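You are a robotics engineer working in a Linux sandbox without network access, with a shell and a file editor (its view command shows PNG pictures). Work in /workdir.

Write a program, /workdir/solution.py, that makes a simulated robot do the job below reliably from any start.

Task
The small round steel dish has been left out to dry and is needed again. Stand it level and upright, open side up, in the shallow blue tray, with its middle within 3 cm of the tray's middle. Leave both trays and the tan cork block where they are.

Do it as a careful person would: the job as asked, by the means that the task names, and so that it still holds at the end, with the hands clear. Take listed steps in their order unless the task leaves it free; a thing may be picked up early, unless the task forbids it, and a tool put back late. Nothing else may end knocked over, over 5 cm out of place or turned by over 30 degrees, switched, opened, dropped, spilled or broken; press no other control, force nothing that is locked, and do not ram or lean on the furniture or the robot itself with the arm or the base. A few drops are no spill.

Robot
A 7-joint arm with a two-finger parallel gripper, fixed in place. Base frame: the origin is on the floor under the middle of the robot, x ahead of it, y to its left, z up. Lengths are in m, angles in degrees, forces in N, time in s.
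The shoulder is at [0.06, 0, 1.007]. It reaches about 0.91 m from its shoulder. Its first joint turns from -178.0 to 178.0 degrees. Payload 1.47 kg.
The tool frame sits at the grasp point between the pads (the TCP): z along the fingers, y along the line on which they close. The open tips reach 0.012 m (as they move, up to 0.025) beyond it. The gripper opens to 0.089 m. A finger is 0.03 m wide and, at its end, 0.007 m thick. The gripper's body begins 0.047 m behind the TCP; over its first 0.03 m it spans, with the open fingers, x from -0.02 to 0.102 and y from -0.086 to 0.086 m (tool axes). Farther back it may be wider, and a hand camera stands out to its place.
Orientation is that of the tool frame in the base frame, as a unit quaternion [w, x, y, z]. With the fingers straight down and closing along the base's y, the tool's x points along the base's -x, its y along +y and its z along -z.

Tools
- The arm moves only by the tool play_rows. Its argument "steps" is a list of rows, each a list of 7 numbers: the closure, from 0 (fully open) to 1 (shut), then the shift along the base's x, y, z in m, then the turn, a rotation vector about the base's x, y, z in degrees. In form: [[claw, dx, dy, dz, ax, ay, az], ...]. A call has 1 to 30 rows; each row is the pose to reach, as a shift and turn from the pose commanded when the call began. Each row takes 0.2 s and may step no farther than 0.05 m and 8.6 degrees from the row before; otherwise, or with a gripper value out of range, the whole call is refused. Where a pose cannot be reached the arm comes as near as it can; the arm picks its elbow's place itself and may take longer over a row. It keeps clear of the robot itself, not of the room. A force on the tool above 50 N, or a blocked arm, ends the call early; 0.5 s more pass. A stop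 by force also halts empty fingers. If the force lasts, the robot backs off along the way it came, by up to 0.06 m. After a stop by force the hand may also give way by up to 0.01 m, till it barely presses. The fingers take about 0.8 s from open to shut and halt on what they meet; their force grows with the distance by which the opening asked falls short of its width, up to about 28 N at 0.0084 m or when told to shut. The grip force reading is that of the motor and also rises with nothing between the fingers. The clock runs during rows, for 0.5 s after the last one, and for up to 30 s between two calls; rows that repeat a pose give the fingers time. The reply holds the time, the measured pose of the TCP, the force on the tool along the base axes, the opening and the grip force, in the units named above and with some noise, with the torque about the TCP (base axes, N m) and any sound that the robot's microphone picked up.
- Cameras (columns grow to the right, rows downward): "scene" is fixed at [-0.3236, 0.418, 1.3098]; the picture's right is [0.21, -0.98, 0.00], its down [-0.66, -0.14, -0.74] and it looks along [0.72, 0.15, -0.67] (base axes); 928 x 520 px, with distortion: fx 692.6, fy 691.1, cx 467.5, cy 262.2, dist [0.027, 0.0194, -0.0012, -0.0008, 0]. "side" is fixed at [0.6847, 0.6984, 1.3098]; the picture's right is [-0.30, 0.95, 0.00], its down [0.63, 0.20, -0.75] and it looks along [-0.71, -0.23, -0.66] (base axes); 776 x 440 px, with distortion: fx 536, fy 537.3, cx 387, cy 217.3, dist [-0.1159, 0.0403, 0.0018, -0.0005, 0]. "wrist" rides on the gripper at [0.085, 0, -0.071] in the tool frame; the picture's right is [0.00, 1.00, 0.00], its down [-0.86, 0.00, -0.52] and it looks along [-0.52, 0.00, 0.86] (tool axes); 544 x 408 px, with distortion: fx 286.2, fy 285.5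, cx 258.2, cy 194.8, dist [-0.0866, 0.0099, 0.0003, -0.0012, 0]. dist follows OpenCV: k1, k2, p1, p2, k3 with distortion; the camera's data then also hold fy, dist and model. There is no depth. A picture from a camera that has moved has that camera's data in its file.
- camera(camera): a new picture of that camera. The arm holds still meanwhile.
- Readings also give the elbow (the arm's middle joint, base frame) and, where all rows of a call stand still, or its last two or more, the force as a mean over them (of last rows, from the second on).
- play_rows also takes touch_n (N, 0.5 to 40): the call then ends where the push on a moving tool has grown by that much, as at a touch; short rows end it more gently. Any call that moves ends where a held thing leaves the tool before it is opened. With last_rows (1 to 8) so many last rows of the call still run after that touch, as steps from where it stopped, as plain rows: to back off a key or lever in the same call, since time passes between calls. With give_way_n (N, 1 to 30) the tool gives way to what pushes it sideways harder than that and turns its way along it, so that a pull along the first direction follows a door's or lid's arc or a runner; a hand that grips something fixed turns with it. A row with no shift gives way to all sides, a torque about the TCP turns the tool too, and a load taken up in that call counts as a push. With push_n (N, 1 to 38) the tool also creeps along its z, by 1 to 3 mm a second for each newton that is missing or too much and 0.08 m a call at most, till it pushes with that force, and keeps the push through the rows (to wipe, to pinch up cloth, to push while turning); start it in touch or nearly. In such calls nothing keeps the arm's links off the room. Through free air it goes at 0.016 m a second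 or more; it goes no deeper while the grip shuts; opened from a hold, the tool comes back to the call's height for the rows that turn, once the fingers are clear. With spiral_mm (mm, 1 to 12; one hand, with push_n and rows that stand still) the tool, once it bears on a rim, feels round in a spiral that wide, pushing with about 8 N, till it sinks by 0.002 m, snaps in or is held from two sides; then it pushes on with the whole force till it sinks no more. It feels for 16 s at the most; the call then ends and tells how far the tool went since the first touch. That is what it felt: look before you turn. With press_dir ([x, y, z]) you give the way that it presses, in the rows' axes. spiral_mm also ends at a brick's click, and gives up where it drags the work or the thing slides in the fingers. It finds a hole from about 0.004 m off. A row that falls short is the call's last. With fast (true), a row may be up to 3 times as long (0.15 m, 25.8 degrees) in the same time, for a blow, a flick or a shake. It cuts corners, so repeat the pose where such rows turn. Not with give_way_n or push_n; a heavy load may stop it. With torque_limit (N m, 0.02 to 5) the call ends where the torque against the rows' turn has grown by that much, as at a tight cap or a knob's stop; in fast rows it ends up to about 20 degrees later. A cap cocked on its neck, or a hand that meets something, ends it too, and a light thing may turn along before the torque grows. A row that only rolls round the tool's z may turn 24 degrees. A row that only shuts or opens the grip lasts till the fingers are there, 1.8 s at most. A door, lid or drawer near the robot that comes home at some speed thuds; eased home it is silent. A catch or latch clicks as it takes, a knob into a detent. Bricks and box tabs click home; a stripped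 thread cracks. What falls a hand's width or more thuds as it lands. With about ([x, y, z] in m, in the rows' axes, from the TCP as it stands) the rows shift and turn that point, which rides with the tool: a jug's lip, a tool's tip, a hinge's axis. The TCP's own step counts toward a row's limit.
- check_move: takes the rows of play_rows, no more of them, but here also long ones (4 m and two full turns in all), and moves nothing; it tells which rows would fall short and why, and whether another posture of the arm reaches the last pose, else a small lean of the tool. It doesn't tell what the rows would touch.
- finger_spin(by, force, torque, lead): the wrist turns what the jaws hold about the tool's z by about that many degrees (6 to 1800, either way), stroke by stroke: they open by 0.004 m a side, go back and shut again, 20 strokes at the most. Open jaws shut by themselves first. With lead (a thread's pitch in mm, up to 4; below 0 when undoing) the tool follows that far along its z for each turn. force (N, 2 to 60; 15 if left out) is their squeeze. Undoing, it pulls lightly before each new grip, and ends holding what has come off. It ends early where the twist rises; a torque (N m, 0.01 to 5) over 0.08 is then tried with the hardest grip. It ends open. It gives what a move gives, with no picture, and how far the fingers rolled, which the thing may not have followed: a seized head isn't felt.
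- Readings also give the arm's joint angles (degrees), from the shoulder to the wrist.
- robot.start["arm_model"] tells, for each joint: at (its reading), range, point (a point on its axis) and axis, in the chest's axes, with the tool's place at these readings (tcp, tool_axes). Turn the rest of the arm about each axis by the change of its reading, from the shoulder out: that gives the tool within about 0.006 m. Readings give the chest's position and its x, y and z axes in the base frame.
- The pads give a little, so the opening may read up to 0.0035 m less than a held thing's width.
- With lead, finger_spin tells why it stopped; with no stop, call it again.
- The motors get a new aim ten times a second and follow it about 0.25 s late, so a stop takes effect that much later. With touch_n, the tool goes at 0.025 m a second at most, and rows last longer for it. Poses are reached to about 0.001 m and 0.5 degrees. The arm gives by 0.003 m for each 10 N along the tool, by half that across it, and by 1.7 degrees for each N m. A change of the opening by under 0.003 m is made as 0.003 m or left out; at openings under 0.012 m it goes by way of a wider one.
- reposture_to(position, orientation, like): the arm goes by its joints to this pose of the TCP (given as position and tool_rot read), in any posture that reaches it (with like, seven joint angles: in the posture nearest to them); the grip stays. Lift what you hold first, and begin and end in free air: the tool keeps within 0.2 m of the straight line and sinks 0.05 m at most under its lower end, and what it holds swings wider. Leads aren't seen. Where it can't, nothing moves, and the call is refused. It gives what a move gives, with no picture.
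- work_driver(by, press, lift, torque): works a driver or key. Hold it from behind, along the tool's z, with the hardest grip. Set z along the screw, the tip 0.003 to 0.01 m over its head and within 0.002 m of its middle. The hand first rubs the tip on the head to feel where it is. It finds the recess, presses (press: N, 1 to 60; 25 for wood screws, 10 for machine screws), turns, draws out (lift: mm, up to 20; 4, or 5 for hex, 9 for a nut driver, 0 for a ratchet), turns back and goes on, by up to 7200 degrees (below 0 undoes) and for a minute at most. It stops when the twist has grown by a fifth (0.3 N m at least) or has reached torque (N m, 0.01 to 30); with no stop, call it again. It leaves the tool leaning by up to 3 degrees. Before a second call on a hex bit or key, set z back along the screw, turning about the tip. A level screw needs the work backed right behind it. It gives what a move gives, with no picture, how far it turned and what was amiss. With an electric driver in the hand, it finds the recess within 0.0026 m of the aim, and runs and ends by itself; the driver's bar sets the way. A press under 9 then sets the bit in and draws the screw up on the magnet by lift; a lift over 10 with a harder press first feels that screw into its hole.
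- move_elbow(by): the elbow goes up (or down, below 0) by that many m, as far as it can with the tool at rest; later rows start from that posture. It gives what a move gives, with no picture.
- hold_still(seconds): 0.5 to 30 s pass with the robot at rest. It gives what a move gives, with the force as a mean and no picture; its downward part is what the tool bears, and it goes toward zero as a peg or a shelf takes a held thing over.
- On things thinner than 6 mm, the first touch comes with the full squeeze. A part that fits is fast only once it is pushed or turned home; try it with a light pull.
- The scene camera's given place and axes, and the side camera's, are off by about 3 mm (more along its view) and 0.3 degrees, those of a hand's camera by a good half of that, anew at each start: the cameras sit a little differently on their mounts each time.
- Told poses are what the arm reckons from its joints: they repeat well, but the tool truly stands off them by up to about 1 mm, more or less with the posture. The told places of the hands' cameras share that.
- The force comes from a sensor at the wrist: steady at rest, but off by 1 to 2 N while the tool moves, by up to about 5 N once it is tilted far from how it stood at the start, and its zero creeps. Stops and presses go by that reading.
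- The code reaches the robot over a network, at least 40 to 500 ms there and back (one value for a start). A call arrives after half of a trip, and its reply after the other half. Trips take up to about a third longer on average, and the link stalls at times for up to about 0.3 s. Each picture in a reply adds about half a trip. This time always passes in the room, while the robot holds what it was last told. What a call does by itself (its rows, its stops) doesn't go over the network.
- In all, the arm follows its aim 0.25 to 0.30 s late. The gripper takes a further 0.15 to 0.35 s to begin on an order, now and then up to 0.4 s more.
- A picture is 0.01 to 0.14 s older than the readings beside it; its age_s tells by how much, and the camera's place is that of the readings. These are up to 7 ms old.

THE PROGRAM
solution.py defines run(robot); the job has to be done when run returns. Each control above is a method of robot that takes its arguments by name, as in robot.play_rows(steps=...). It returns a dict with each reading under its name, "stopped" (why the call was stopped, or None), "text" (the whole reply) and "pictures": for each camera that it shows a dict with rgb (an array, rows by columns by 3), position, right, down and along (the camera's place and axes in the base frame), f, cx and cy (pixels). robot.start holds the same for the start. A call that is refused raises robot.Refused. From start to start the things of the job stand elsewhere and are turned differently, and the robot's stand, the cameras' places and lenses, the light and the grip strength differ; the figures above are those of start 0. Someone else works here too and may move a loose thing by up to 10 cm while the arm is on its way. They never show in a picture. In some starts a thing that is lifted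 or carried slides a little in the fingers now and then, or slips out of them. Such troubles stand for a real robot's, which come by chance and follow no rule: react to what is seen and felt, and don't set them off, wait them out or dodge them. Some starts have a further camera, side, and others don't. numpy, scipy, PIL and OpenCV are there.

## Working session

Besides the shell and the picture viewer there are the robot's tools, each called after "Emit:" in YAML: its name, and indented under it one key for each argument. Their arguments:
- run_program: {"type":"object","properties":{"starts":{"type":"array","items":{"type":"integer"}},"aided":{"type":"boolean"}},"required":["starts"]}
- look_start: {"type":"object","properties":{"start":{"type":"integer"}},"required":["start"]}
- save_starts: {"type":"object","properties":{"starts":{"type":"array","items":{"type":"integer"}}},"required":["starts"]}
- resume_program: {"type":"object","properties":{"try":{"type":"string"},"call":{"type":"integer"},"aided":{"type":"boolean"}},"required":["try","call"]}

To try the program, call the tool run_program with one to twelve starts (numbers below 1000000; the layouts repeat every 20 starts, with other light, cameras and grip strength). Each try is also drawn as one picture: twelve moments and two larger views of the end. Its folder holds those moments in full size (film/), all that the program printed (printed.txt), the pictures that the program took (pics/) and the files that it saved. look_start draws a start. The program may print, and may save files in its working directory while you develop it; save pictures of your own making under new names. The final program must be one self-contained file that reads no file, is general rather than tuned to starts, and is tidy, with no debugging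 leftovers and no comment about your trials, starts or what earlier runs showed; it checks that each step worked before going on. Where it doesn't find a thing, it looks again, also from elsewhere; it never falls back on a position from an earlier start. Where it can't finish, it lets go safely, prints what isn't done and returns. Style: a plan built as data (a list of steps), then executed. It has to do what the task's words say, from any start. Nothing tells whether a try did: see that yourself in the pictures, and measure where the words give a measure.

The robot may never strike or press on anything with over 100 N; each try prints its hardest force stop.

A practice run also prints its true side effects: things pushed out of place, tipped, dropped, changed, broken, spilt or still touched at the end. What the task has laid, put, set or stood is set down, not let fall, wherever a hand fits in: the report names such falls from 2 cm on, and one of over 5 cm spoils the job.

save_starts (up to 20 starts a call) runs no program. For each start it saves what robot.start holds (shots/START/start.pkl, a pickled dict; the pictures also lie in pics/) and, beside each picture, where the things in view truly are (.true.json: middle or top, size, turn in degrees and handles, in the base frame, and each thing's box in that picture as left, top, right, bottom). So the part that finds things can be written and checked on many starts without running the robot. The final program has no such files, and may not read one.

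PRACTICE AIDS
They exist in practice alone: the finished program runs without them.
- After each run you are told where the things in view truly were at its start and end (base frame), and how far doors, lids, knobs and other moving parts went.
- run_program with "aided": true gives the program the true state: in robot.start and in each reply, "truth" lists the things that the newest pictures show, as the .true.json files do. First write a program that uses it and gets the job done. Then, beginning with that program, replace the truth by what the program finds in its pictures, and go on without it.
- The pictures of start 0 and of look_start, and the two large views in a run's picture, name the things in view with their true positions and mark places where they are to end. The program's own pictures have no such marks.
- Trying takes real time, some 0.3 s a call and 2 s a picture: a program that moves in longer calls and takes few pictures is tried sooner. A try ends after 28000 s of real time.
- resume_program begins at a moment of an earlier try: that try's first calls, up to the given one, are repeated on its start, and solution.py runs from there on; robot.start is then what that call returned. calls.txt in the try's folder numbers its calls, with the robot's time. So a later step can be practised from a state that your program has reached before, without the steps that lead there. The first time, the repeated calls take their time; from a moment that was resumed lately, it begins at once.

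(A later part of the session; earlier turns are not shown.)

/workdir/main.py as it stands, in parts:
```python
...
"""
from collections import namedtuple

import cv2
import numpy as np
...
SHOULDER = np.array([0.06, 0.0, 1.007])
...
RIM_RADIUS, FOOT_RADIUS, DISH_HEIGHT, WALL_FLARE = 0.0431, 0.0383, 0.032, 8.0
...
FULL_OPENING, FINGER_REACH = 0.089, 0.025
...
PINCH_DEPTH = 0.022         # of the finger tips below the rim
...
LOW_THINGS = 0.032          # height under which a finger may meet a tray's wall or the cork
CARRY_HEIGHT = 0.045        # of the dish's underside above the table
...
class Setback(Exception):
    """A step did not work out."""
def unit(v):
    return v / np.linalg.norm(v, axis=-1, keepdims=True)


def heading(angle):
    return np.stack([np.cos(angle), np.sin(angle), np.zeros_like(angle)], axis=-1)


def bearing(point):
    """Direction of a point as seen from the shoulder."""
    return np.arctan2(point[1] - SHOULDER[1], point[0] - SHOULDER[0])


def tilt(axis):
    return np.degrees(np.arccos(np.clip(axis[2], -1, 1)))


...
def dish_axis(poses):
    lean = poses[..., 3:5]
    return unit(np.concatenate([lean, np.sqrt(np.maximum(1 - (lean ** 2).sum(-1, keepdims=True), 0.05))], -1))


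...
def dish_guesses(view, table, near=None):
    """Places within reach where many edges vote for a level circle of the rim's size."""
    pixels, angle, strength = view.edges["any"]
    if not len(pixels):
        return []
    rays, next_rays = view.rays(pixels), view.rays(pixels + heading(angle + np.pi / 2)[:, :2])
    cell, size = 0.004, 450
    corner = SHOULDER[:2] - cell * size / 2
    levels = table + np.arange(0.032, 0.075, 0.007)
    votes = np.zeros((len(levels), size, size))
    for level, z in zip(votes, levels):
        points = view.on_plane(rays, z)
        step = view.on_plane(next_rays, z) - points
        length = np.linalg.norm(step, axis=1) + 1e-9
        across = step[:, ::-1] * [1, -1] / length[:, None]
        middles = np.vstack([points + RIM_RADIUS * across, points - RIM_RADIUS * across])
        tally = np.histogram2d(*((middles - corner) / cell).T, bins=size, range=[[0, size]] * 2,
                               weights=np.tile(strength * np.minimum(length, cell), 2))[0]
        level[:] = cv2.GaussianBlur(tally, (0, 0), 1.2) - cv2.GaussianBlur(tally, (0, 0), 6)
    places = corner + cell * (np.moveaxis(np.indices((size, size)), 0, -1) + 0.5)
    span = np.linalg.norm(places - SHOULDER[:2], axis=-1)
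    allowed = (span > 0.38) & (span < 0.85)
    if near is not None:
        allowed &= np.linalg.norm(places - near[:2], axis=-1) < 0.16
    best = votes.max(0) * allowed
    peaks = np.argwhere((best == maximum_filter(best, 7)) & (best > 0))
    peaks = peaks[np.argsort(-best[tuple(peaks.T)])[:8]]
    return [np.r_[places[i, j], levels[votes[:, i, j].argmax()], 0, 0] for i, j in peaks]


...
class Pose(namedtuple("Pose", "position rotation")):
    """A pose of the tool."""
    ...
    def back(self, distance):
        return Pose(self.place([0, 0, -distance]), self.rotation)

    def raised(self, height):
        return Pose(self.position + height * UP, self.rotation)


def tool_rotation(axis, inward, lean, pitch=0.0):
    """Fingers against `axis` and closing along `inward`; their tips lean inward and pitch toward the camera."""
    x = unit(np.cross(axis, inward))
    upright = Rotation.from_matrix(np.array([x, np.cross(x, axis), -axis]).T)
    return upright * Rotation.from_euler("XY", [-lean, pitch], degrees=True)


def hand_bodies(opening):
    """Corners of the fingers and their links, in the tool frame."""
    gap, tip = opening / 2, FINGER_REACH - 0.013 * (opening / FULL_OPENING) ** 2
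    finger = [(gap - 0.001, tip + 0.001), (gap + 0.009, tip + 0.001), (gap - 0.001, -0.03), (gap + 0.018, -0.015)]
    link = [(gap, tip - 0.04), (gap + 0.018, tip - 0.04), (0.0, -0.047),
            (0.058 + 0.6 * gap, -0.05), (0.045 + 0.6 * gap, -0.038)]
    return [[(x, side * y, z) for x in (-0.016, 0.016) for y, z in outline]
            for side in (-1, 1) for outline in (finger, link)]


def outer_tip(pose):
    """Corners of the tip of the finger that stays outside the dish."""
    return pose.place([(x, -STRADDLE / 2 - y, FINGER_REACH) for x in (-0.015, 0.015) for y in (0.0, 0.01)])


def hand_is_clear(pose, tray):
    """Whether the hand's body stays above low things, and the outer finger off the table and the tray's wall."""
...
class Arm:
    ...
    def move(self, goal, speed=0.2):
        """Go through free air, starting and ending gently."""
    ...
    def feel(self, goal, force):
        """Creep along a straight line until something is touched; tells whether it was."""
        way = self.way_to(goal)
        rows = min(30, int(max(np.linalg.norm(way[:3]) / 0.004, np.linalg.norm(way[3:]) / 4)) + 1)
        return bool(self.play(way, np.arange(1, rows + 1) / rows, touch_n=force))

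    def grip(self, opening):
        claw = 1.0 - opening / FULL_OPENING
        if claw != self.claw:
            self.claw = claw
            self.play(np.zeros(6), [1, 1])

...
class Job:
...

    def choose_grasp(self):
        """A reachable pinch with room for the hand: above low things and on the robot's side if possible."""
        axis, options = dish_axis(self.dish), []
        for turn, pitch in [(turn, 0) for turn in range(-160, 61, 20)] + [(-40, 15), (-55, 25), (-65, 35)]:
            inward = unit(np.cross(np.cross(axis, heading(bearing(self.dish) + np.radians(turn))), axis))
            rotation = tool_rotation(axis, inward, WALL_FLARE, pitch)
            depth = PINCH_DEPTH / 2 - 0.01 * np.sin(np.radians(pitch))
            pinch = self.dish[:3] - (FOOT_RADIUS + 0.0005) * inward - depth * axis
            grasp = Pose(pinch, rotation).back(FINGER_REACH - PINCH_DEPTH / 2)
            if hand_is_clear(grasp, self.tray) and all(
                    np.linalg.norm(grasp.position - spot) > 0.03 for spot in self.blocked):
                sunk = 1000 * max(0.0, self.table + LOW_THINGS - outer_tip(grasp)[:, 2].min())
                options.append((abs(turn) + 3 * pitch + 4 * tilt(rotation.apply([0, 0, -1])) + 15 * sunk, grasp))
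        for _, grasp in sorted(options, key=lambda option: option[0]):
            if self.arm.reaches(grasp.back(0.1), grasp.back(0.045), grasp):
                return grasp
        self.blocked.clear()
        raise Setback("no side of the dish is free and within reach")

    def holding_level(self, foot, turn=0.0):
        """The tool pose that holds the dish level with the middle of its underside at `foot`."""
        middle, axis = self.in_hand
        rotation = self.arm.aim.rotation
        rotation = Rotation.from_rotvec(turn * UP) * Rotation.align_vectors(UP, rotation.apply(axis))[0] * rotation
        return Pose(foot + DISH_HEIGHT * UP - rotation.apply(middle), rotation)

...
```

Emit:
run_program:
  starts: [74,76,70,204,213,214,201,40]

```text
start 74: the program ran to its end; ended at 70 s after 41 calls; force stops 0; side effects: none; picture: runs/017_start74/film.png
truly, at the start (base frame, m): steel alcohol dish middle [0.608, 0.283, 0.742], turned -45.0 degrees; board tray top [0.287, 0.42, 0.702], turned 29.0 degrees; cork sanding block middle [0.635, 0.214, 0.715], turned -45.0 degrees; grey scrap tray middle [0.629, 0.219, 0.712], turned -45.0 degrees
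truly, at the end (base frame, m): steel alcohol dish middle [0.286, 0.421, 0.718], turned -52.0 degrees; board tray top [0.287, 0.42, 0.702], turned 29.0 degrees; blue board tray middle [0.287, 0.42, 0.712], turned 29.0 degrees; empty red can middle [0.291, 0.722, 0.768], turned -87.0 degrees; white backlight panel middle [0.453, 0.703, 0.713], turned -83.0 degrees; small ivory phone shell middle [0.479, 0.693, 0.709], turned -50.0 degrees; grey scrap tray middle [0.629, 0.219, 0.712], turned -45.0 degrees; cork sanding block middle [0.635, 0.213, 0.715], turned -45.0 degrees; white tablet back cover middle [0.43, 0.745, 0.707], turned -44.0 degrees; half-peeled display middle [0.451, 0.739, 0.712], turned -77.0 degrees
truly, parts that move: foil tape tail turns from 0 (shut) to 100 (open) degrees: -0.2 at the start, -0.2 to -0.2 on the way, -0.2 at the end; foil tape tail turns from 0 (shut) to 100 (open) degrees: 0.2 at the start, 0.2 to 0.2 on the way, 0.2 at the end; curved tweezers arm turns from 0 (shut) to 4 (open) degrees: -0 at the start, -0 to -0 on the way, -0 at the end; pliers handle turns from 0 (shut) to 38 (open) degrees: 0 at the start, 0 to 0 on the way, 0 at the end
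The dish stands in the blue tray, 2 mm from its middle, level within 1 degrees.

start 76: the program ran to its end; ended at 48 s after 42 calls; force stops 0; side effects: none; picture: runs/017_start76/film.png
truly, at the start (base frame, m): steel alcohol dish middle [0.18, 0.73, 0.742], turned 0.0 degrees; board tray top [0.007, 0.72, 0.702], turned 28.0 degrees; empty red can middle [-0.354, 0.816, 0.768], turned -42.0 degrees
truly, at the end (base frame, m): steel alcohol dish middle [0.006, 0.72, 0.718], turned -41.0 degrees; board tray top [0.007, 0.72, 0.702], turned 28.0 degrees; blue board tray middle [0.007, 0.72, 0.712], turned 28.0 degrees; grey scrap tray middle [0.24, 0.7, 0.712], turned 0.0 degrees; cork sanding block middle [0.248, 0.7, 0.715], turned 0.0 degrees; small ivory phone shell middle [-0.201, 0.929, 0.709], turned -5.0 degrees; white backlight panel middle [-0.226, 0.917, 0.713], turned -38.0 degrees; black phone back cover middle [-0.167, 0.959, 0.702], turned 38.0 degrees; empty red can middle [-0.354, 0.816, 0.768], turned -42.0 degrees; half-peeled display middle [-0.254, 0.942, 0.712], turned -32.0 degrees; white tablet back cover middle [-0.272, 0.931, 0.707], turned 1.0 degrees; foil tape strip middle [0.171, 1.035, 0.952], turned -16.0 degrees; charging board middle [0.152, 1.057, 0.954], turned -16.0 degrees; pliers handle middle [0.041, 1.089, 0.963], turned to 0.0 degrees (shut 0.0, open 38.0); foil tape tail middle [0.176, 1.054, 0.952], turned to -0.2 degrees (shut 0.0, open 100.0); stripped phone frame middle [0.212, 1.04, 0.953], turned -16.0 degrees
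truly, parts that move: pliers handle turns from 0 (shut) to 38 (open) degrees: 0 at the start, 0 to 0 on the way, 0 at the end; foil tape tail turns from 0 (shut) to 100 (open) degrees: -0.2 at the start, -0.2 to -0.2 on the way, -0.2 at the end; foil tape tail turns from 0 (shut) to 100 (open) degrees: -0.2 at the start, -0.2 to -0.2 on the way, -0.2 at the end; foil tape tail turns from 0 (shut) to 100 (open) degrees: 0.2 at the start, 0.2 to 0.2 on the way, 0.2 at the end; curved tweezers arm turns from 0 (shut) to 4 (open) degrees: -0 at the start, -0 to -0 on the way, -0 at the end
The dish stands in the blue tray, 1 mm from its middle, level within 1 degrees.

start 70: the program ran to its end; ended at 55 s after 41 calls; force stops 0; side effects: none; picture: runs/017_start70/film.png
truly, at the start (base frame, m): steel alcohol dish middle [0.608, 0.354, 0.742], turned -45.0 degrees; board tray top [0.34, 0.565, 0.702], turned 69.0 degrees; cork sanding block middle [0.635, 0.284, 0.715], turned -45.0 degrees; grey scrap tray middle [0.629, 0.29, 0.712], turned -45.0 degrees
truly, at the end (base frame, m): steel alcohol dish middle [0.339, 0.566, 0.718], turned -54.0 degrees; board tray top [0.34, 0.565, 0.702], turned 69.0 degrees; blue board tray middle [0.34, 0.565, 0.712], turned 69.0 degrees; empty red can middle [0.291, 0.792, 0.768], turned -87.0 degrees; white backlight panel middle [0.453, 0.773, 0.713], turned -83.0 degrees; small ivory phone shell middle [0.479, 0.764, 0.709], turned -50.0 degrees; half-peeled display middle [0.451, 0.81, 0.712], turned -77.0 degrees; white tablet back cover middle [0.43, 0.815, 0.707], turned -44.0 degrees; black phone back cover middle [0.524, 0.761, 0.702], turned -7.0 degrees; grey scrap tray middle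 [0.629, 0.29, 0.712], turned -45.0 degrees; cork sanding block middle [0.635, 0.284, 0.715], turned -45.0 degrees
truly, parts that move: foil tape tail turns from 0 (shut) to 100 (open) degrees: -0.2 at the start, -0.2 to -0.2 on the way, -0.2 at the end; foil tape tail turns from 0 (shut) to 100 (open) degrees: 0.2 at the start, 0.2 to 0.2 on the way, 0.2 at the end; curved tweezers arm turns from 0 (shut) to 4 (open) degrees: -0 at the start, -0 to -0 on the way, -0 at the end; pliers handle turns from 0 (shut) to 38 (open) degrees: 0 at the start, 0 to 0 on the way, 0 at the end
The dish stands in the blue tray, 1 mm from its middle, level within 2 degrees.

start 204: the program ran to its end; ended at 51 s after 41 calls; force stops 0; side effects: none; picture: runs/017_start204/film.png
truly, at the start (base frame, m): steel alcohol dish middle [0.644, 0.389, 0.742], turned -45.0 degrees; board tray top [0.425, 0.572, 0.702], turned 144.0 degrees; cork sanding block middle [0.67, 0.319, 0.715], turned -45.0 degrees; grey scrap tray middle [0.665, 0.325, 0.712], turned -45.0 degrees
truly, at the end (base frame, m): steel alcohol dish middle [0.423, 0.57, 0.718], turned -60.0 degrees; board tray top [0.424, 0.57, 0.702], turned 144.0 degrees; blue board tray middle [0.424, 0.57, 0.712], turned 144.0 degrees; empty red can middle [0.327, 0.827, 0.768], turned -87.0 degrees; white backlight panel middle [0.489, 0.809, 0.713], turned -83.0 degrees; small ivory phone shell middle [0.514, 0.799, 0.709], turned -50.0 degrees; black phone back cover middle [0.56, 0.796, 0.702], turned -7.0 degrees; grey scrap tray middle [0.665, 0.325, 0.712], turned -45.0 degrees; cork sanding block middle [0.67, 0.319, 0.715], turned -45.0 degrees; half-peeled display middle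 [0.486, 0.845, 0.712], turned -77.0 degrees; white tablet back cover middle [0.466, 0.851, 0.707], turned -44.0 degrees; brass stud middle [0.699, 0.815, 0.954], turned 98.0 degrees; tiny screw middle [0.816, 0.61, 0.951], turned 95.0 degrees
truly, parts that move: foil tape tail turns from 0 (shut) to 100 (open) degrees: -0.2 at the start, -0.2 to -0.2 on the way, -0.2 at the end; foil tape tail turns from 0 (shut) to 100 (open) degrees: 0.2 at the start, 0.2 to 0.2 on the way, 0.2 at the end; curved tweezers arm turns from 0 (shut) to 4 (open) degrees: -0 at the start, -0 to -0 on the way, -0 at the end; pliers handle turns from 0 (shut) to 38 (open) degrees: 0 at the start, 0 to 0 on the way, 0 at the end
The dish stands in the blue tray, 1 mm from its middle, level within 1 degrees.

start 213: the program ran to its end; ended at 49 s after 42 calls; force stops 0; side effects: none; picture: runs/017_start213/film.png
truly, at the start (base frame, m): steel alcohol dish middle [0.23, 0.68, 0.742], turned 0.0 degrees; board tray top [0.034, 0.543, 0.702], turned -149.0 degrees; empty red can middle [-0.304, 0.766, 0.768], turned -42.0 degrees; blue board tray middle [0.034, 0.543, 0.712], turned -149.0 degrees
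truly, at the end (base frame, m): steel alcohol dish middle [0.033, 0.544, 0.718], turned -58.0 degrees; board tray top [0.034, 0.543, 0.702], turned -149.0 degrees; blue board tray middle [0.034, 0.543, 0.712], turned -149.0 degrees; grey scrap tray middle [0.29, 0.65, 0.712], turned 0.0 degrees; cork sanding block middle [0.298, 0.65, 0.715], turned 0.0 degrees; empty red can middle [-0.304, 0.766, 0.768], turned -42.0 degrees
truly, parts that move: curved tweezers arm turns from 0 (shut) to 4 (open) degrees: -0 at the start, -0 to -0 on the way, -0 at the end; pliers handle turns from 0 (shut) to 38 (open) degrees: 0 at the start, 0 to 0 on the way, 0 at the end
The dish stands in the blue tray, 1 mm from its middle, level within 1 degrees.

start 214: the program ran to its end; ended at 71 s after 41 calls; force stops 0; side effects: none; picture: runs/017_start214/film.png
truly, at the start (base frame, m): steel alcohol dish middle [0.608, 0.283, 0.742], turned -45.0 degrees; board tray top [0.287, 0.42, 0.702], turned 29.0 degrees; cork sanding block middle [0.635, 0.214, 0.715], turned -45.0 degrees; grey scrap tray middle [0.629, 0.219, 0.712], turned -45.0 degrees
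truly, at the end (base frame, m): steel alcohol dish middle [0.285, 0.42, 0.718], turned -51.0 degrees; board tray top [0.287, 0.42, 0.702], turned 29.0 degrees; blue board tray middle [0.287, 0.42, 0.712], turned 29.0 degrees; empty red can middle [0.291, 0.722, 0.768], turned -87.0 degrees; white backlight panel middle [0.453, 0.703, 0.713], turned -83.0 degrees; small ivory phone shell middle [0.479, 0.693, 0.709], turned -50.0 degrees; grey scrap tray middle [0.629, 0.219, 0.712], turned -45.0 degrees; cork sanding block middle [0.635, 0.213, 0.715], turned -45.0 degrees
truly, parts that move: foil tape tail turns from 0 (shut) to 100 (open) degrees: -0.2 at the start, -0.2 to -0.2 on the way, -0.2 at the end; foil tape tail turns from 0 (shut) to 100 (open) degrees: 0.2 at the start, 0.2 to 0.2 on the way, 0.2 at the end; curved tweezers arm turns from 0 (shut) to 4 (open) degrees: -0 at the start, -0 to -0 on the way, -0 at the end; pliers handle turns from 0 (shut) to 38 (open) degrees: 0 at the start, 0 to 0 on the way, 0 at the end
The dish stands in the blue tray, 1 mm from its middle, level within 1 degrees.

start 201: the program ran to its end; ended at 50 s after 40 calls; force stops 0; side effects: none; picture: runs/017_start201/film.png
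truly, at the start (base frame, m): steel alcohol dish middle [0.644, 0.319, 0.742], turned -45.0 degrees; board tray top [0.229, 0.484, 0.702], turned 133.0 degrees; cork sanding block middle [0.67, 0.249, 0.715], turned -45.0 degrees; grey scrap tray middle [0.665, 0.255, 0.712], turned -45.0 degrees; blue board tray middle [0.229, 0.484, 0.712], turned 133.0 degrees
truly, at the end (base frame, m): steel alcohol dish middle [0.228, 0.484, 0.718], turned -21.0 degrees; board tray top [0.229, 0.484, 0.702], turned 133.0 degrees; blue board tray middle [0.229, 0.484, 0.712], turned 133.0 degrees; empty red can middle [0.327, 0.757, 0.768], turned -87.0 degrees
truly, parts that move: foil tape tail turns from 0 (shut) to 100 (open) degrees: -0.2 at the start, -0.2 to -0.2 on the way, -0.2 at the end; foil tape tail turns from 0 (shut) to 100 (open) degrees: 0.2 at the start, 0.2 to 0.2 on the way, 0.2 at the end; curved tweezers arm turns from 0 (shut) to 4 (open) degrees: -0 at the start, -0 to -0 on the way, -0 at the end; pliers handle turns from 0 (shut) to 38 (open) degrees: 0 at the start, 0 to 0 on the way, 0 at the end
The dish stands in the blue tray, 1 mm from its middle, level within 2 degrees.

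start 40: the program ran to its end; ended at 48 s after 41 calls; force stops 0; side effects: none; picture: runs/017_start40/film.png
truly, at the start (base frame, m): steel alcohol dish middle [0.28, 0.63, 0.742], turned 0.0 degrees; board tray top [0.125, 0.63, 0.702], turned 114.0 degrees; empty red can middle [-0.254, 0.716, 0.768], turned -42.0 degrees; white backlight panel middle [-0.126, 0.817, 0.713], turned -38.0 degrees; white tablet back cover middle [-0.172, 0.831, 0.707], turned 1.0 degrees
truly, at the end (base frame, m): steel alcohol dish middle [0.125, 0.629, 0.718], turned 20.0 degrees; board tray top [0.125, 0.63, 0.702], turned 114.0 degrees; blue board tray middle [0.125, 0.63, 0.712], turned 114.0 degrees; grey scrap tray middle [0.34, 0.6, 0.712], turned 0.0 degrees; cork sanding block middle [0.348, 0.6, 0.715], turned 0.0 degrees; small ivory phone shell middle [-0.101, 0.829, 0.709], turned -5.0 degrees; white backlight panel middle [-0.126, 0.817, 0.713], turned -38.0 degrees; black phone back cover middle [-0.067, 0.859, 0.702], turned 38.0 degrees; foil tape strip middle [0.271, 0.935, 0.952], turned -16.0 degrees; charging board middle [0.252, 0.957, 0.954], turned -16.0 degrees; empty red can middle [-0.254, 0.716, 0.768], turned -42.0 degrees; brass stud middle [0.018, 0.971, 0.954], turned 143.0 degrees; foil tape tail middle [0.276, 0.954, 0.952], turned to -0.2 degrees (shut 0.0, open 100.0); half-peeled display middle [-0.154, 0.842, 0.712], turned -32.0 degrees; stripped phone frame middle [0.312, 0.94, 0.953], turned -16.0 degrees; pliers handle middle [0.141, 0.989, 0.963], turned to 0.0 degrees (shut 0.0, open 38.0)
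truly, parts that move: pliers handle turns from 0 (shut) to 38 (open) degrees: 0 at the start, 0 to 0 on the way, 0 at the end; foil tape tail turns from 0 (shut) to 100 (open) degrees: -0.2 at the start, -0.2 to -0.2 on the way, -0.2 at the end; foil tape tail turns from 0 (shut) to 100 (open) degrees: -0.2 at the start, -0.2 to -0.2 on the way, -0.2 at the end; foil tape tail turns from 0 (shut) to 100 (open) degrees: 0.2 at the start, 0.2 to 0.2 on the way, 0.2 at the end; curved tweezers arm turns from 0 (shut) to 4 (open) degrees: -0 at the start, -0 to -0 on the way, -0 at the end
The dish stands in the blue tray, 1 mm from its middle, level within 1 degrees.
```

```bash
cd /workdir && cat > f_pitch.py <<'E'
NO_SIDE = False
FAULTS = 1
OPTS = [(turn, 0) for turn in range(-160, 61, 20)]
def fault(job, rng, T, n):
    arm = job.arm
    r = np.linalg.norm(job.dish[:2] - SHOULDER[:2])
    at = SHOULDER[:2] + 0.775 * heading(np.array(bearing(job.dish) + np.radians(9)))[:2]
    goal = job.holding_level(np.r_[at, job.table + CARRY_HEIGHT], np.radians(9))
    arm.move(goal, speed=0.12)
    arm.feel(goal.raised(-0.05), 3)
    arm.grip(0.025); arm.move(arm.aim.back(0.04)); arm.grip(0.0)
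    print('FAULT put at', at)
    k = {0.28: 0, 0.18: 1}.get(round(T0[0], 2), 2)
    OPTS[:] = [[(-40, 15)], [(-55, 25)], [(-65, 35)]][k]
    raise Setback('injected')
T0 = []
_r2 = run
def run(robot):
    T0[:] = [t for t in robot.start['truth'] if t['name'] == 'steel alcohol dish'][0]['centre']
    _r2(robot)
E
sed 's/for turn, pitch in \[(turn, 0).*/for turn, pitch in OPTS:/' main.py | cat - tail.py f_pitch.py > solution.py; python -c "import solution"
```

```text
(no output)
```

Emit:
run_program:
  starts: [89,96,85]
  aided: true

```text
start 89: the program ran to its end; ended at 88 s after 73 calls; force stops 0; side effects: none; picture: runs/018_start89/film.png
truly, at the start (base frame, m): steel alcohol dish middle [0.28, 0.68, 0.742], turned 0.0 degrees; board tray top [0.028, 0.547, 0.702], turned -18.0 degrees; cork sanding block middle [0.348, 0.65, 0.715], turned 0.0 degrees; grey scrap tray middle [0.34, 0.65, 0.712], turned 0.0 degrees; blue board tray middle [0.028, 0.547, 0.712], turned -18.0 degrees
truly, at the end (base frame, m): steel alcohol dish middle [0.026, 0.545, 0.718], turned 82.0 degrees; board tray top [0.028, 0.547, 0.702], turned -18.0 degrees; blue board tray middle [0.028, 0.547, 0.712], turned -18.0 degrees; grey scrap tray middle [0.34, 0.65, 0.712], turned 0.0 degrees; cork sanding block middle [0.348, 0.65, 0.715], turned 0.0 degrees; empty red can middle [-0.254, 0.766, 0.768], turned -42.0 degrees
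truly, parts that move: foil tape tail turns from 0 (shut) to 100 (open) degrees: -0.2 at the start, -0.2 to -0.2 on the way, -0.2 at the end; foil tape tail turns from 0 (shut) to 100 (open) degrees: 0.2 at the start, 0.2 to 0.2 on the way, 0.2 at the end; curved tweezers arm turns from 0 (shut) to 4 (open) degrees: -0 at the start, -0 to -0 on the way, -0 at the end; pliers handle turns from 0 (shut) to 38 (open) degrees: 0 at the start, 0 to 0 on the way, 0 at the end; foil tape tail turns from 0 (shut) to 100 (open) degrees: -0.2 at the start, -0.2 to -0.2 on the way, -0.2 at the end

start 96: the program ran to its end; ended at 303 s after 234 calls; force stops 0; side effects: none; picture: runs/018_start96/film.png
truly, at the start (base frame, m): steel alcohol dish middle [0.18, 0.73, 0.742], turned 0.0 degrees; board tray top [0.007, 0.72, 0.702], turned 28.0 degrees; empty red can middle [-0.354, 0.816, 0.768], turned -42.0 degrees
truly, at the end (base frame, m): steel alcohol dish middle [0.063, 0.771, 0.732], turned 13.0 degrees; board tray top [0.008, 0.72, 0.702], turned 28.0 degrees; blue board tray middle [0.008, 0.72, 0.712], turned 28.0 degrees; cork sanding block middle [0.249, 0.7, 0.715], turned 0.0 degrees; grey scrap tray middle [0.24, 0.7, 0.712], turned 0.0 degrees; near board catch middle [0.143, 1.027, 0.953], slid to -0.0 (shut 0.0, open 0.001); foil tape strip middle [0.171, 1.035, 0.952], turned -16.0 degrees; charging board middle [0.152, 1.057, 0.954], turned -16.0 degrees; stripped phone frame middle [0.212, 1.04, 0.953], turned -16.0 degrees; curved tweezers middle [0.136, 1.084, 0.951], turned 35.0 degrees; curved tweezers arm middle [0.125, 1.081, 0.956], turned to -0.0 degrees (shut 0.0, open 4.0); pliers handle middle [0.041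, 1.089, 0.963], turned to 0.0 degrees (shut 0.0, open 38.0); brass stud middle [-0.082, 1.071, 0.954], turned 143.0 degrees; shield scrap middle [-0.042, 1.094, 0.951], turned 0.0 degrees; long-nose pliers middle [0.037, 1.122, 0.964], turned 49.0 degrees; white tablet back cover middle [-0.272, 0.931, 0.707], turned 1.0 degrees
truly, parts that move: near board catch slides from 0 (shut) to 1 (open) mm: -0 at the start, -0 to -0 on the way, -0 at the end; pliers handle turns from 0 (shut) to 38 (open) degrees: 0 at the start, 0 to 0 on the way, 0 at the end; curved tweezers arm turns from 0 (shut) to 4 (open) degrees: -0 at the start, -0 to -0 on the way, -0 at the end

start 85: the program ran to its end; ended at 191 s after 126 calls; force stops 0; side effects: none; picture: runs/018_start85/film.png
truly, at the start (base frame, m): steel alcohol dish middle [0.679, 0.283, 0.742], turned -45.0 degrees; board tray top [0.305, 0.513, 0.702], turned 169.0 degrees; cork sanding block middle [0.706, 0.214, 0.715], turned -45.0 degrees; grey scrap tray middle [0.7, 0.219, 0.712], turned -45.0 degrees
truly, at the end (base frame, m): steel alcohol dish middle [0.305, 0.514, 0.718], turned 50.0 degrees; board tray top [0.305, 0.513, 0.702], turned 169.0 degrees; blue board tray middle [0.305, 0.513, 0.712], turned 169.0 degrees; empty red can middle [0.362, 0.722, 0.768], turned -87.0 degrees; white backlight panel middle [0.524, 0.703, 0.713], turned -83.0 degrees; small ivory phone shell middle [0.549, 0.693, 0.709], turned -50.0 degrees; white tablet back cover middle [0.501, 0.745, 0.707], turned -44.0 degrees; half-peeled display middle [0.521, 0.739, 0.712], turned -77.0 degrees; black phone back cover middle [0.595, 0.69, 0.702], turned -7.0 degrees
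truly, parts that move: curved tweezers arm turns from 0 (shut) to 4 (open) degrees: -0 at the start, -0 to -0 on the way, -0 at the end; pliers handle turns from 0 (shut) to 38 (open) degrees: 0 at the start, 0 to 0 on the way, 0 at the end; straight tweezers arm turns from 0 (shut) to 4 (open) degrees: -0 at the start, -0 to -0 on the way, -0 at the end
```

```bash
cd /workdir && cp main.py solution.py; for d in $(ls -d runs/*_start89 runs/*_start96 runs/*_start85); do echo == $d; grep -A40 FAULT $d/out.txt | grep -v '  SC\|LOAD\|clear the\|blue tray\]' | sed 's/tray=.*dish=/dish=/' | cut -c1-170 | head -14; done
```

```text
== runs/018_start85
FAULT put at [0.7026 0.4333]
Could not carry it over the tray: injected.
[find the dish] t=73.4 open=0.0888 q=[ 28  51  10  61  -9  62 -86] dish=(([0.7017, 0.4337, 0.7154]), 1.5) true=[0.706, 0.433, 0.716],0
[line up with its wall] t=83.5 open=0.0251 q=[ 28  49  11  95  15   0 -45] dish=(([0.7017, 0.4337, 0.7154]), 1.5) true=[0.757, 0.455, 0.716],0
Could not line up with its wall: the dish is no longer where it was.
[find the dish] t=105.3 open=0.0888 q=[ 26  51  11  66 -12  47 -84] dish=(([0.7545, 0.4559, 0.7139]), 1.9) true=[0.757, 0.455, 0.716],0
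[line up with its wall] t=108.7 open=0.0248 q=[ 26  51  11  66 -12  47 -84] dish=(([0.7545, 0.4559, 0.7139]), 1.9) true=[0.757, 0.455, 0.716],0
Could not line up with its wall: no side of the dish is free and within reach.
[find the dish] t=125.8 open=0.0883 q=[ 26  51  11  66 -12  47 -84] dish=(([0.7544, 0.456 , 0.7144]), 1.8) true=[0.757, 0.455, 0.716],0
[line up with its wall] t=129.4 open=0.0243 q=[ 26  51  11  66 -12  47 -84] dish=(([0.7544, 0.456 , 0.7144]), 1.8) true=[0.757, 0.455, 0.716],0
Could not line up with its wall: no side of the dish is free and within reach.
[find the dish] t=147.1 open=0.0888 q=[ 26  50  11  66 -12  46 -84] dish=(([0.7538, 0.4558, 0.7147]), 1.6) true=[0.757, 0.455, 0.716],0
[line up with its wall] t=156.5 open=0.0251 q=[ 30  59   8  77  10   9 -39] dish=(([0.7538, 0.4571, 0.7172]), 1.2) true=[0.757, 0.455, 0.716],0
[straddle the wall] t=162.6 open=0.0251 q=[ 31  69   8  62   9  13 -38] dish=(([0.7538, 0.4571, 0.7172]), 1.2) true=[0.757, 0.455, 0.716],0
== runs/018_start89
FAULT put at [0.1767 0.7662]
Could not carry it over the tray: injected.
[find the dish] t=54.5 open=0.0887 q=[ 77  50   8  61  -8  62 -86] dish=(([0.1758, 0.7653, 0.7159]), 0.4) true=[0.178, 0.765, 0.716],0
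[line up with its wall] t=61.7 open=0.0252 q=[ 78  54   5  73   4  38 -55] dish=(([0.1761, 0.7661, 0.7167]), 1.0) true=[0.178, 0.765, 0.716],0
[straddle the wall] t=67.0 open=0.0252 q=[ 79  61   4  67   4  36 -54] dish=(([0.1761, 0.7661, 0.7167]), 1.0) true=[0.178, 0.765, 0.716],0
[pinch the wall] t=68.9 open=0.0068 q=[ 79  61   4  67   4  36 -54] dish=(([0.1761, 0.7661, 0.7167]), 1.0) true=[0.178, 0.765, 0.716],0
[lift the dish] t=73.0 open=0.0068 q=[ 79  57   5  68   3  40 -54] dish=(([0.1741, 0.768 , 0.7187]), 0.3) true=[0.176, 0.766, 0.717],2
[carry it over the tray] t=77.5 open=0.0065 q=[  56   27   32  122    5   34 -119] dish=(([0.0245, 0.5456, 0.7604]), 4.3) true=[0.026, 0.545, 0.76],4
[set it down] t=82.1 open=0.0065 q=[  61   31   27  123   -2   27 -113] dish=(([0.0254, 0.5451, 0.7188]), 0.4) true=[0.027, 0.545, 0.718],0
[let go] t=87.4 open=0.0207 q=[  51   13   35  121    7   47 -119] dish=(([0.0254, 0.5451, 0.7188]), 0.4) true=[0.027, 0.545, 0.718],0
The dish stands in the blue tray, 2 mm from its middle, level within 1 degrees.
[check the result] t=87.4 open=0.0207 q=[  51   13   35  121    7   47 -119] dish=(([0.0254, 0.5451, 0.7188]), 0.4) true=[0.026, 0.545, 0.718],0
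== runs/018_start96
FAULT put at [0.0659 0.775 ]
Could not carry it over the tray: injected.
[find the dish] t=67.1 open=0.0888 q=[ 88  46   3  63  -3  63 -89] dish=(([0.0635, 0.7705, 0.7357]), 26.2) true=[0.063, 0.771, 0.732],25
[line up with its wall] t=71.0 open=0.0248 q=[ 88  46   3  63  -3  62 -89] dish=(([0.0635, 0.7705, 0.7357]), 26.2) true=[0.063, 0.771, 0.732],25
Could not line up with its wall: no side of the dish is free and within reach.
[find the dish] t=84.6 open=0.0888 q=[ 90  46   1  64  -1  62 -89] dish=(([0.064 , 0.7705, 0.7354]), 26.4) true=[0.063, 0.771, 0.732],25
[line up with its wall] t=88.9 open=0.0256 q=[ 90  46   1  64  -1  62 -89] dish=(([0.064 , 0.7705, 0.7354]), 26.4) true=[0.063, 0.771, 0.732],25
Could not line up with its wall: no side of the dish is free and within reach.
[find the dish] t=102.6 open=0.0888 q=[ 89  46   2  63  -2  62 -89] dish=(([0.064 , 0.7705, 0.735 ]), 26.7) true=[0.063, 0.771, 0.732],25
[line up with its wall] t=106.0 open=0.0248 q=[ 89  46   2  64  -2  62 -89] dish=(([0.064 , 0.7705, 0.735 ]), 26.7) true=[0.063, 0.771, 0.732],25
Could not line up with its wall: no side of the dish is free and within reach.
[find the dish] t=119.9 open=0.0888 q=[ 89  46   2  64  -2  62 -89] dish=(([0.0636, 0.7704, 0.7357]), 26.5) true=[0.063, 0.771, 0.732],25
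[line up with its wall] t=123.5 open=0.0252 q=[ 89  46   2  64  -2  62 -89] dish=(([0.0636, 0.7704, 0.7357]), 26.5) true=[0.063, 0.771, 0.732],25
Could not line up with its wall: no side of the dish is free and within reach.
```

```bash
cd /workdir && cp main.py main_pitch.py && python - <<'E'
s=open('main.py').read()
a=s.index('def tool_rotation'); b=s.index('def hand_bodies')
s=s[:a]+'''def tool_rotation(axis, inward, lean):
    """Fingers against `axis` and closing along `inward`, toward which their tips lean."""
    x = unit(np.cross(axis, inward))
    upright = Rotation.from_matrix(np.array([x, np.cross(x, axis), -axis]).T)
    return upright * Rotation.from_euler("x", -lean, degrees=True)


'''+s[b:]
a=s.index('    def choose_grasp'); b=s.index('        for _, grasp in sorted')
s=s[:a]+'''    def choose_grasp(self):
        """A reachable pinch with room for the hand: above low things and on the robot's side if possible.

        Leaning more than the wall does gains reach; the dish's far side then tips up as the fingers shut.
        """
        axis, options = dish_axis(self.dish), []
        for turn, extra_lean in product(range(-160, 61, 20), (0, 9, 18)):
            inward = unit(np.cross(np.cross(axis, heading(bearing(self.dish) + np.radians(turn))), axis))
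            rotation = tool_rotation(axis, inward, WALL_FLARE + extra_lean)
            pinch = self.dish[:3] - (FOOT_RADIUS + 0.0005) * inward - PINCH_DEPTH / 2 * axis
            grasp = Pose(pinch, rotation).back(FINGER_REACH - PINCH_DEPTH / 2)
            if hand_is_clear(grasp, self.tray) and all(
                    np.linalg.norm(grasp.position - spot) > 0.03 for spot in self.blocked):
                sunk = 1000 * max(0.0, self.table + LOW_THINGS - outer_tip(grasp)[:, 2].min())
                cost = abs(turn) + 4 * tilt(rotation.apply([0, 0, -1])) + 15 * sunk + 20 * extra_lean
                options.append((cost, grasp))
'''+s[b:]
s=s.replace("from collections import namedtuple\n","from collections import namedtuple\nfrom itertools import product\n").replace("(span < 0.85)","(span < 0.86)")
open('main.py','w').write(s)
f=open('f_pitch.py').read()
f=f.replace("OPTS = [(turn, 0) for turn in range(-160, 61, 20)]","LEANS = [0, 9, 18]")
f=f.replace("    OPTS[:] = [[(-40, 15)], [(-55, 25)], [(-65, 35)]][k]","    LEANS[:] = [[18], [0, 9, 18], [9, 18]][k]")
open('f_lean.py','w').write(f)
E
sed 's/61, 20), (0, 9, 18))/61, 20), LEANS)/' main.py | cat - tail.py f_lean.py > solution.py; python -c "import solution"
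```

```text
(no output)
```

Emit:
run_program:
  starts: [89,96,85]
  aided: true

```text
start 89: the program ran to its end; ended at 263 s after 232 calls; force stops 0; side effects: none; picture: runs/019_start89/film.png
truly, at the start (base frame, m): steel alcohol dish middle [0.28, 0.68, 0.742], turned 0.0 degrees; board tray top [0.028, 0.547, 0.702], turned -18.0 degrees; cork sanding block middle [0.348, 0.65, 0.715], turned 0.0 degrees; grey scrap tray middle [0.34, 0.65, 0.712], turned 0.0 degrees; blue board tray middle [0.028, 0.547, 0.712], turned -18.0 degrees
truly, at the end (base frame, m): steel alcohol dish middle [0.177, 0.765, 0.716], turned 11.0 degrees; board tray top [0.028, 0.547, 0.702], turned -18.0 degrees; cork sanding block middle [0.348, 0.65, 0.715], turned 0.0 degrees; grey scrap tray middle [0.34, 0.65, 0.712], turned 0.0 degrees; blue board tray middle [0.028, 0.547, 0.712], turned -18.0 degrees; foil tape strip middle [0.271, 0.985, 0.952], turned -16.0 degrees; charging board middle [0.252, 1.007, 0.954], turned -16.0 degrees; foil tape tail middle [0.276, 1.004, 0.952], turned to -0.2 degrees (shut 0.0, open 100.0); stripped phone frame middle [0.312, 0.99, 0.953], turned -16.0 degrees; curved tweezers middle [0.236, 1.034, 0.951], turned 35.0 degrees; curved tweezers arm middle [0.225, 1.031, 0.956], turned to -0.0 degrees (shut 0.0, open 4.0); foil tape tail middle [0.281, 1.02, 0.952], turned to 0.2 degrees (shut 0.0, open 100.0); pliers handle middle [0.141, 1.039, 0.963], turned to 0.0 degrees (shut 0.0, open 38.0); black phone back cover middle [-0.067, 0.909, 0.702], turned 38.0 degrees; small ivory phone shell middle [-0.101, 0.879, 0.709], turned -5.0 degrees; brass stud middle [0.018, 1.021, 0.954], turned 143.0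 degrees
truly, parts that move: foil tape tail turns from 0 (shut) to 100 (open) degrees: -0.2 at the start, -0.2 to -0.2 on the way, -0.2 at the end; foil tape tail turns from 0 (shut) to 100 (open) degrees: 0.2 at the start, 0.2 to 0.2 on the way, 0.2 at the end; curved tweezers arm turns from 0 (shut) to 4 (open) degrees: -0 at the start, -0 to -0 on the way, -0 at the end; pliers handle turns from 0 (shut) to 38 (open) degrees: 0 at the start, 0 to 0 on the way, 0 at the end; foil tape tail turns from 0 (shut) to 100 (open) degrees: -0.2 at the start, -0.2 to -0.2 on the way, -0.2 at the end

start 96: the program ran to its end; ended at 309 s after 235 calls; force stops 0; side effects: none; picture: runs/019_start96/film.png
truly, at the start (base frame, m): steel alcohol dish middle [0.18, 0.73, 0.742], turned 0.0 degrees; board tray top [0.007, 0.72, 0.702], turned 28.0 degrees; empty red can middle [-0.354, 0.816, 0.768], turned -42.0 degrees
truly, at the end (base frame, m): steel alcohol dish middle [0.065, 0.77, 0.732], turned 13.0 degrees; board tray top [0.008, 0.72, 0.702], turned 28.0 degrees; blue board tray middle [0.008, 0.72, 0.712], turned 28.0 degrees; cork sanding block middle [0.248, 0.7, 0.715], turned 0.0 degrees; grey scrap tray middle [0.24, 0.7, 0.712], turned 0.0 degrees; near board catch middle [0.143, 1.027, 0.953], slid to -0.0 (shut 0.0, open 0.001); foil tape strip middle [0.171, 1.035, 0.952], turned -16.0 degrees; charging board middle [0.152, 1.057, 0.954], turned -16.0 degrees; stripped phone frame middle [0.212, 1.04, 0.953], turned -16.0 degrees; curved tweezers middle [0.136, 1.084, 0.951], turned 35.0 degrees; curved tweezers arm middle [0.125, 1.081, 0.956], turned to -0.0 degrees (shut 0.0, open 4.0); pliers handle middle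 [0.041, 1.089, 0.963], turned to 0.0 degrees (shut 0.0, open 38.0); brass stud middle [-0.082, 1.071, 0.954], turned 143.0 degrees; shield scrap middle [-0.042, 1.094, 0.951], turned 0.0 degrees; long-nose pliers middle [0.037, 1.122, 0.964], turned 49.0 degrees; white tablet back cover middle [-0.272, 0.931, 0.707], turned 1.0 degrees
truly, parts that move: near board catch slides from 0 (shut) to 1 (open) mm: -0 at the start, -0 to -0 on the way, -0 at the end; pliers handle turns from 0 (shut) to 38 (open) degrees: 0 at the start, 0 to 0 on the way, 0 at the end; curved tweezers arm turns from 0 (shut) to 4 (open) degrees: -0 at the start, -0 to -0 on the way, -0 at the end

start 85: the program ran to its end; ended at 143 s after 92 calls; force stops 0; side effects: none; picture: runs/019_start85/film.png
truly, at the start (base frame, m): steel alcohol dish middle [0.679, 0.283, 0.742], turned -45.0 degrees; board tray top [0.305, 0.513, 0.702], turned 169.0 degrees; cork sanding block middle [0.706, 0.214, 0.715], turned -45.0 degrees; grey scrap tray middle [0.7, 0.219, 0.712], turned -45.0 degrees
truly, at the end (base frame, m): steel alcohol dish middle [0.306, 0.512, 0.718], turned -92.0 degrees; board tray top [0.305, 0.513, 0.702], turned 169.0 degrees; blue board tray middle [0.305, 0.513, 0.712], turned 169.0 degrees; empty red can middle [0.362, 0.722, 0.768], turned -87.0 degrees; white backlight panel middle [0.524, 0.703, 0.713], turned -83.0 degrees; white tablet back cover middle [0.501, 0.745, 0.707], turned -44.0 degrees; small ivory phone shell middle [0.549, 0.693, 0.709], turned -50.0 degrees; half-peeled display middle [0.521, 0.739, 0.712], turned -77.0 degrees; black phone back cover middle [0.595, 0.69, 0.702], turned -7.0 degrees
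truly, parts that move: curved tweezers arm turns from 0 (shut) to 4 (open) degrees: -0 at the start, -0 to -0 on the way, -0 at the end; pliers handle turns from 0 (shut) to 38 (open) degrees: 0 at the start, 0 to 0 on the way, 0 at the end; straight tweezers arm turns from 0 (shut) to 4 (open) degrees: -0 at the start, -0 to -0 on the way, -0 at the end
```

```bash
cd /workdir && cp main.py solution.py; for d in $(ls -d runs/019*); do echo == $d; grep -A60 FAULT $d/out.txt | grep -v '  SC [fclst][ihie][nent]\|LOAD\|clear the\|blue tray\]' | sed 's/tray=.*dish=/dish=/' | cut -c1-170 | head -15; done
```

```text
== runs/019_start85
FAULT put at [0.7049 0.4299]
Could not carry it over the tray: injected.
[find the dish] t=77.4 open=0.0888 q=[ 33  50   2  60  -2  62 -89] dish=(([0.7039, 0.4311, 0.7158]), 2.0) true=[0.708, 0.43, 0.716],0
[line up with its wall] t=80.7 open=0.0251 q=[ 32  50   2  60  -2  62 -89] dish=(([0.7039, 0.4311, 0.7158]), 2.0) true=[0.708, 0.43, 0.716],0
Could not line up with its wall: no side of the dish is free and within reach.
[find the dish] t=98.8 open=0.0888 q=[ 33  51   1  59  -1  62 -89] dish=(([0.7037, 0.4313, 0.7164]), 1.5) true=[0.708, 0.43, 0.716],0
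[line up with its wall] t=107.6 open=0.0248 q=[  18   70   20   43   -3   60 -158] dish=(([0.7056, 0.4306, 0.7137]), 1.3) true=[0.708, 0.43, 0.716],0
  SC straddle the wall f0.81
[straddle the wall] t=114.1 open=0.0248 q=[  22   82   19   29   -4   63 -159] dish=(([0.7056, 0.4306, 0.7137]), 1.3) true=[0.708, 0.43, 0.716],0
[pinch the wall] t=116.4 open=0.0065 q=[  22   81   19   30   -4   62 -159] dish=(([0.7056, 0.4306, 0.7137]), 1.3) true=[0.708, 0.43, 0.716],0
  SC lift the dish f0.87 f0.87 f0.87
[lift the dish] t=121.6 open=0.0065 q=[  21   75   20   33   -4   65 -158] dish=(([0.7045, 0.4297, 0.7216]), 10.4) true=[0.707, 0.431, 0.722],10
  SC carry it over the tray f0.69 f0.68 f0.53 f0.69 f0.69 f0.68 t0.38 t0.38
[carry it over the tray] t=129.0 open=0.0065 q=[ 53  24  11 122 -10  28 -98] dish=(([0.301 , 0.5129, 0.7569]), 1.4) true=[0.304, 0.515, 0.758],2
[set it down] t=136.1 open=0.0065 q=[ 70  30  -3 119  -9  25 -48] dish=(([0.3016, 0.5119, 0.718 ]), 0.9) true=[0.306, 0.512, 0.718],0
== runs/019_start89
FAULT put at [0.176  0.7663]
Could not carry it over the tray: injected.
[find the dish] t=55.4 open=0.0887 q=[ 77  50   7  62  -6  61 -87] dish=(([0.1747, 0.765 , 0.7162]), 0.2) true=[0.177, 0.765, 0.716],0
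[line up with its wall] t=59.0 open=0.0252 q=[ 77  50   7  62  -6  61 -87] dish=(([0.1747, 0.765 , 0.7162]), 0.2) true=[0.177, 0.765, 0.716],0
Could not line up with its wall: no side of the dish is free and within reach.
[find the dish] t=70.9 open=0.0887 q=[ 78  50   7  61  -6  61 -88] dish=(([0.175 , 0.7655, 0.7157]), 0.5) true=[0.177, 0.765, 0.716],0
[line up with its wall] t=74.0 open=0.0252 q=[ 78  50   7  62  -6  61 -88] dish=(([0.175 , 0.7655, 0.7157]), 0.5) true=[0.177, 0.765, 0.716],0
Could not line up with its wall: no side of the dish is free and within reach.
[find the dish] t=86.4 open=0.0887 q=[ 78  50   6  62  -5  61 -88] dish=(([0.1748, 0.765 , 0.716 ]), 0.4) true=[0.177, 0.765, 0.716],0
[line up with its wall] t=89.5 open=0.0252 q=[ 78  49   6  62  -5  60 -88] dish=(([0.1748, 0.765 , 0.716 ]), 0.4) true=[0.177, 0.765, 0.716],0
Could not line up with its wall: no side of the dish is free and within reach.
[find the dish] t=101.7 open=0.0884 q=[ 78  50   5  62  -4  61 -88] dish=(([0.1747, 0.7649, 0.7166]), 0.4) true=[0.177, 0.765, 0.716],0
[line up with its wall] t=104.8 open=0.0252 q=[ 78  50   5  62  -4  61 -88] dish=(([0.1747, 0.7649, 0.7166]), 0.4) true=[0.177, 0.765, 0.716],0
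Could not line up with its wall: no side of the dish is free and within reach.
[find the dish] t=117.3 open=0.0887 q=[ 79  50   5  61  -5  61 -88] dish=(([0.1747, 0.765 , 0.7161]), 0.4) true=[0.177, 0.765, 0.716],0
== runs/019_start96
FAULT put at [0.0657 0.775 ]
Could not carry it over the tray: injected.
[find the dish] t=69.8 open=0.0888 q=[ 88  46   4  64  -3  63 -89] dish=(([0.0656, 0.7688, 0.7365]), 27.1) true=[0.065, 0.77, 0.732],27
[line up with its wall] t=74.6 open=0.0248 q=[ 88  46   4  64  -3  62 -89] dish=(([0.0656, 0.7688, 0.7365]), 27.1) true=[0.065, 0.77, 0.732],27
Could not line up with its wall: no side of the dish is free and within reach.
[find the dish] t=88.8 open=0.0888 q=[ 89  46   1  65  -1  61 -89] dish=(([0.0656, 0.7685, 0.7365]), 27.5) true=[0.065, 0.77, 0.732],27
[line up with its wall] t=92.7 open=0.0256 q=[ 89  46   1  65  -1  61 -89] dish=(([0.0656, 0.7685, 0.7365]), 27.5) true=[0.065, 0.77, 0.732],27
Could not line up with its wall: no side of the dish is free and within reach.
[find the dish] t=107.2 open=0.0888 q=[ 89  46   2  64  -1  62 -89] dish=(([0.0657, 0.7688, 0.7365]), 26.9) true=[0.065, 0.77, 0.732],27
[line up with its wall] t=111.5 open=0.0248 q=[ 89  46   2  64  -1  62 -90] dish=(([0.0657, 0.7688, 0.7365]), 26.9) true=[0.065, 0.77, 0.732],27
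Could not line up with its wall: no side of the dish is free and within reach.
[find the dish] t=125.9 open=0.0888 q=[ 89  46   2  64  -1  62 -89] dish=(([0.0656, 0.7687, 0.7364]), 27.1) true=[0.065, 0.77, 0.732],27
[line up with its wall] t=129.9 open=0.0252 q=[ 89  46   2  64  -1  62 -89] dish=(([0.0656, 0.7687, 0.7364]), 27.1) true=[0.065, 0.77, 0.732],27
Could not line up with its wall: no side of the dish is free and within reach.
[find the dish] t=143.6 open=0.0888 q=[ 89  46   2  65  -2  62 -89] dish=(([0.0655, 0.7688, 0.7364]), 27.3) true=[0.065, 0.77, 0.732],27
```

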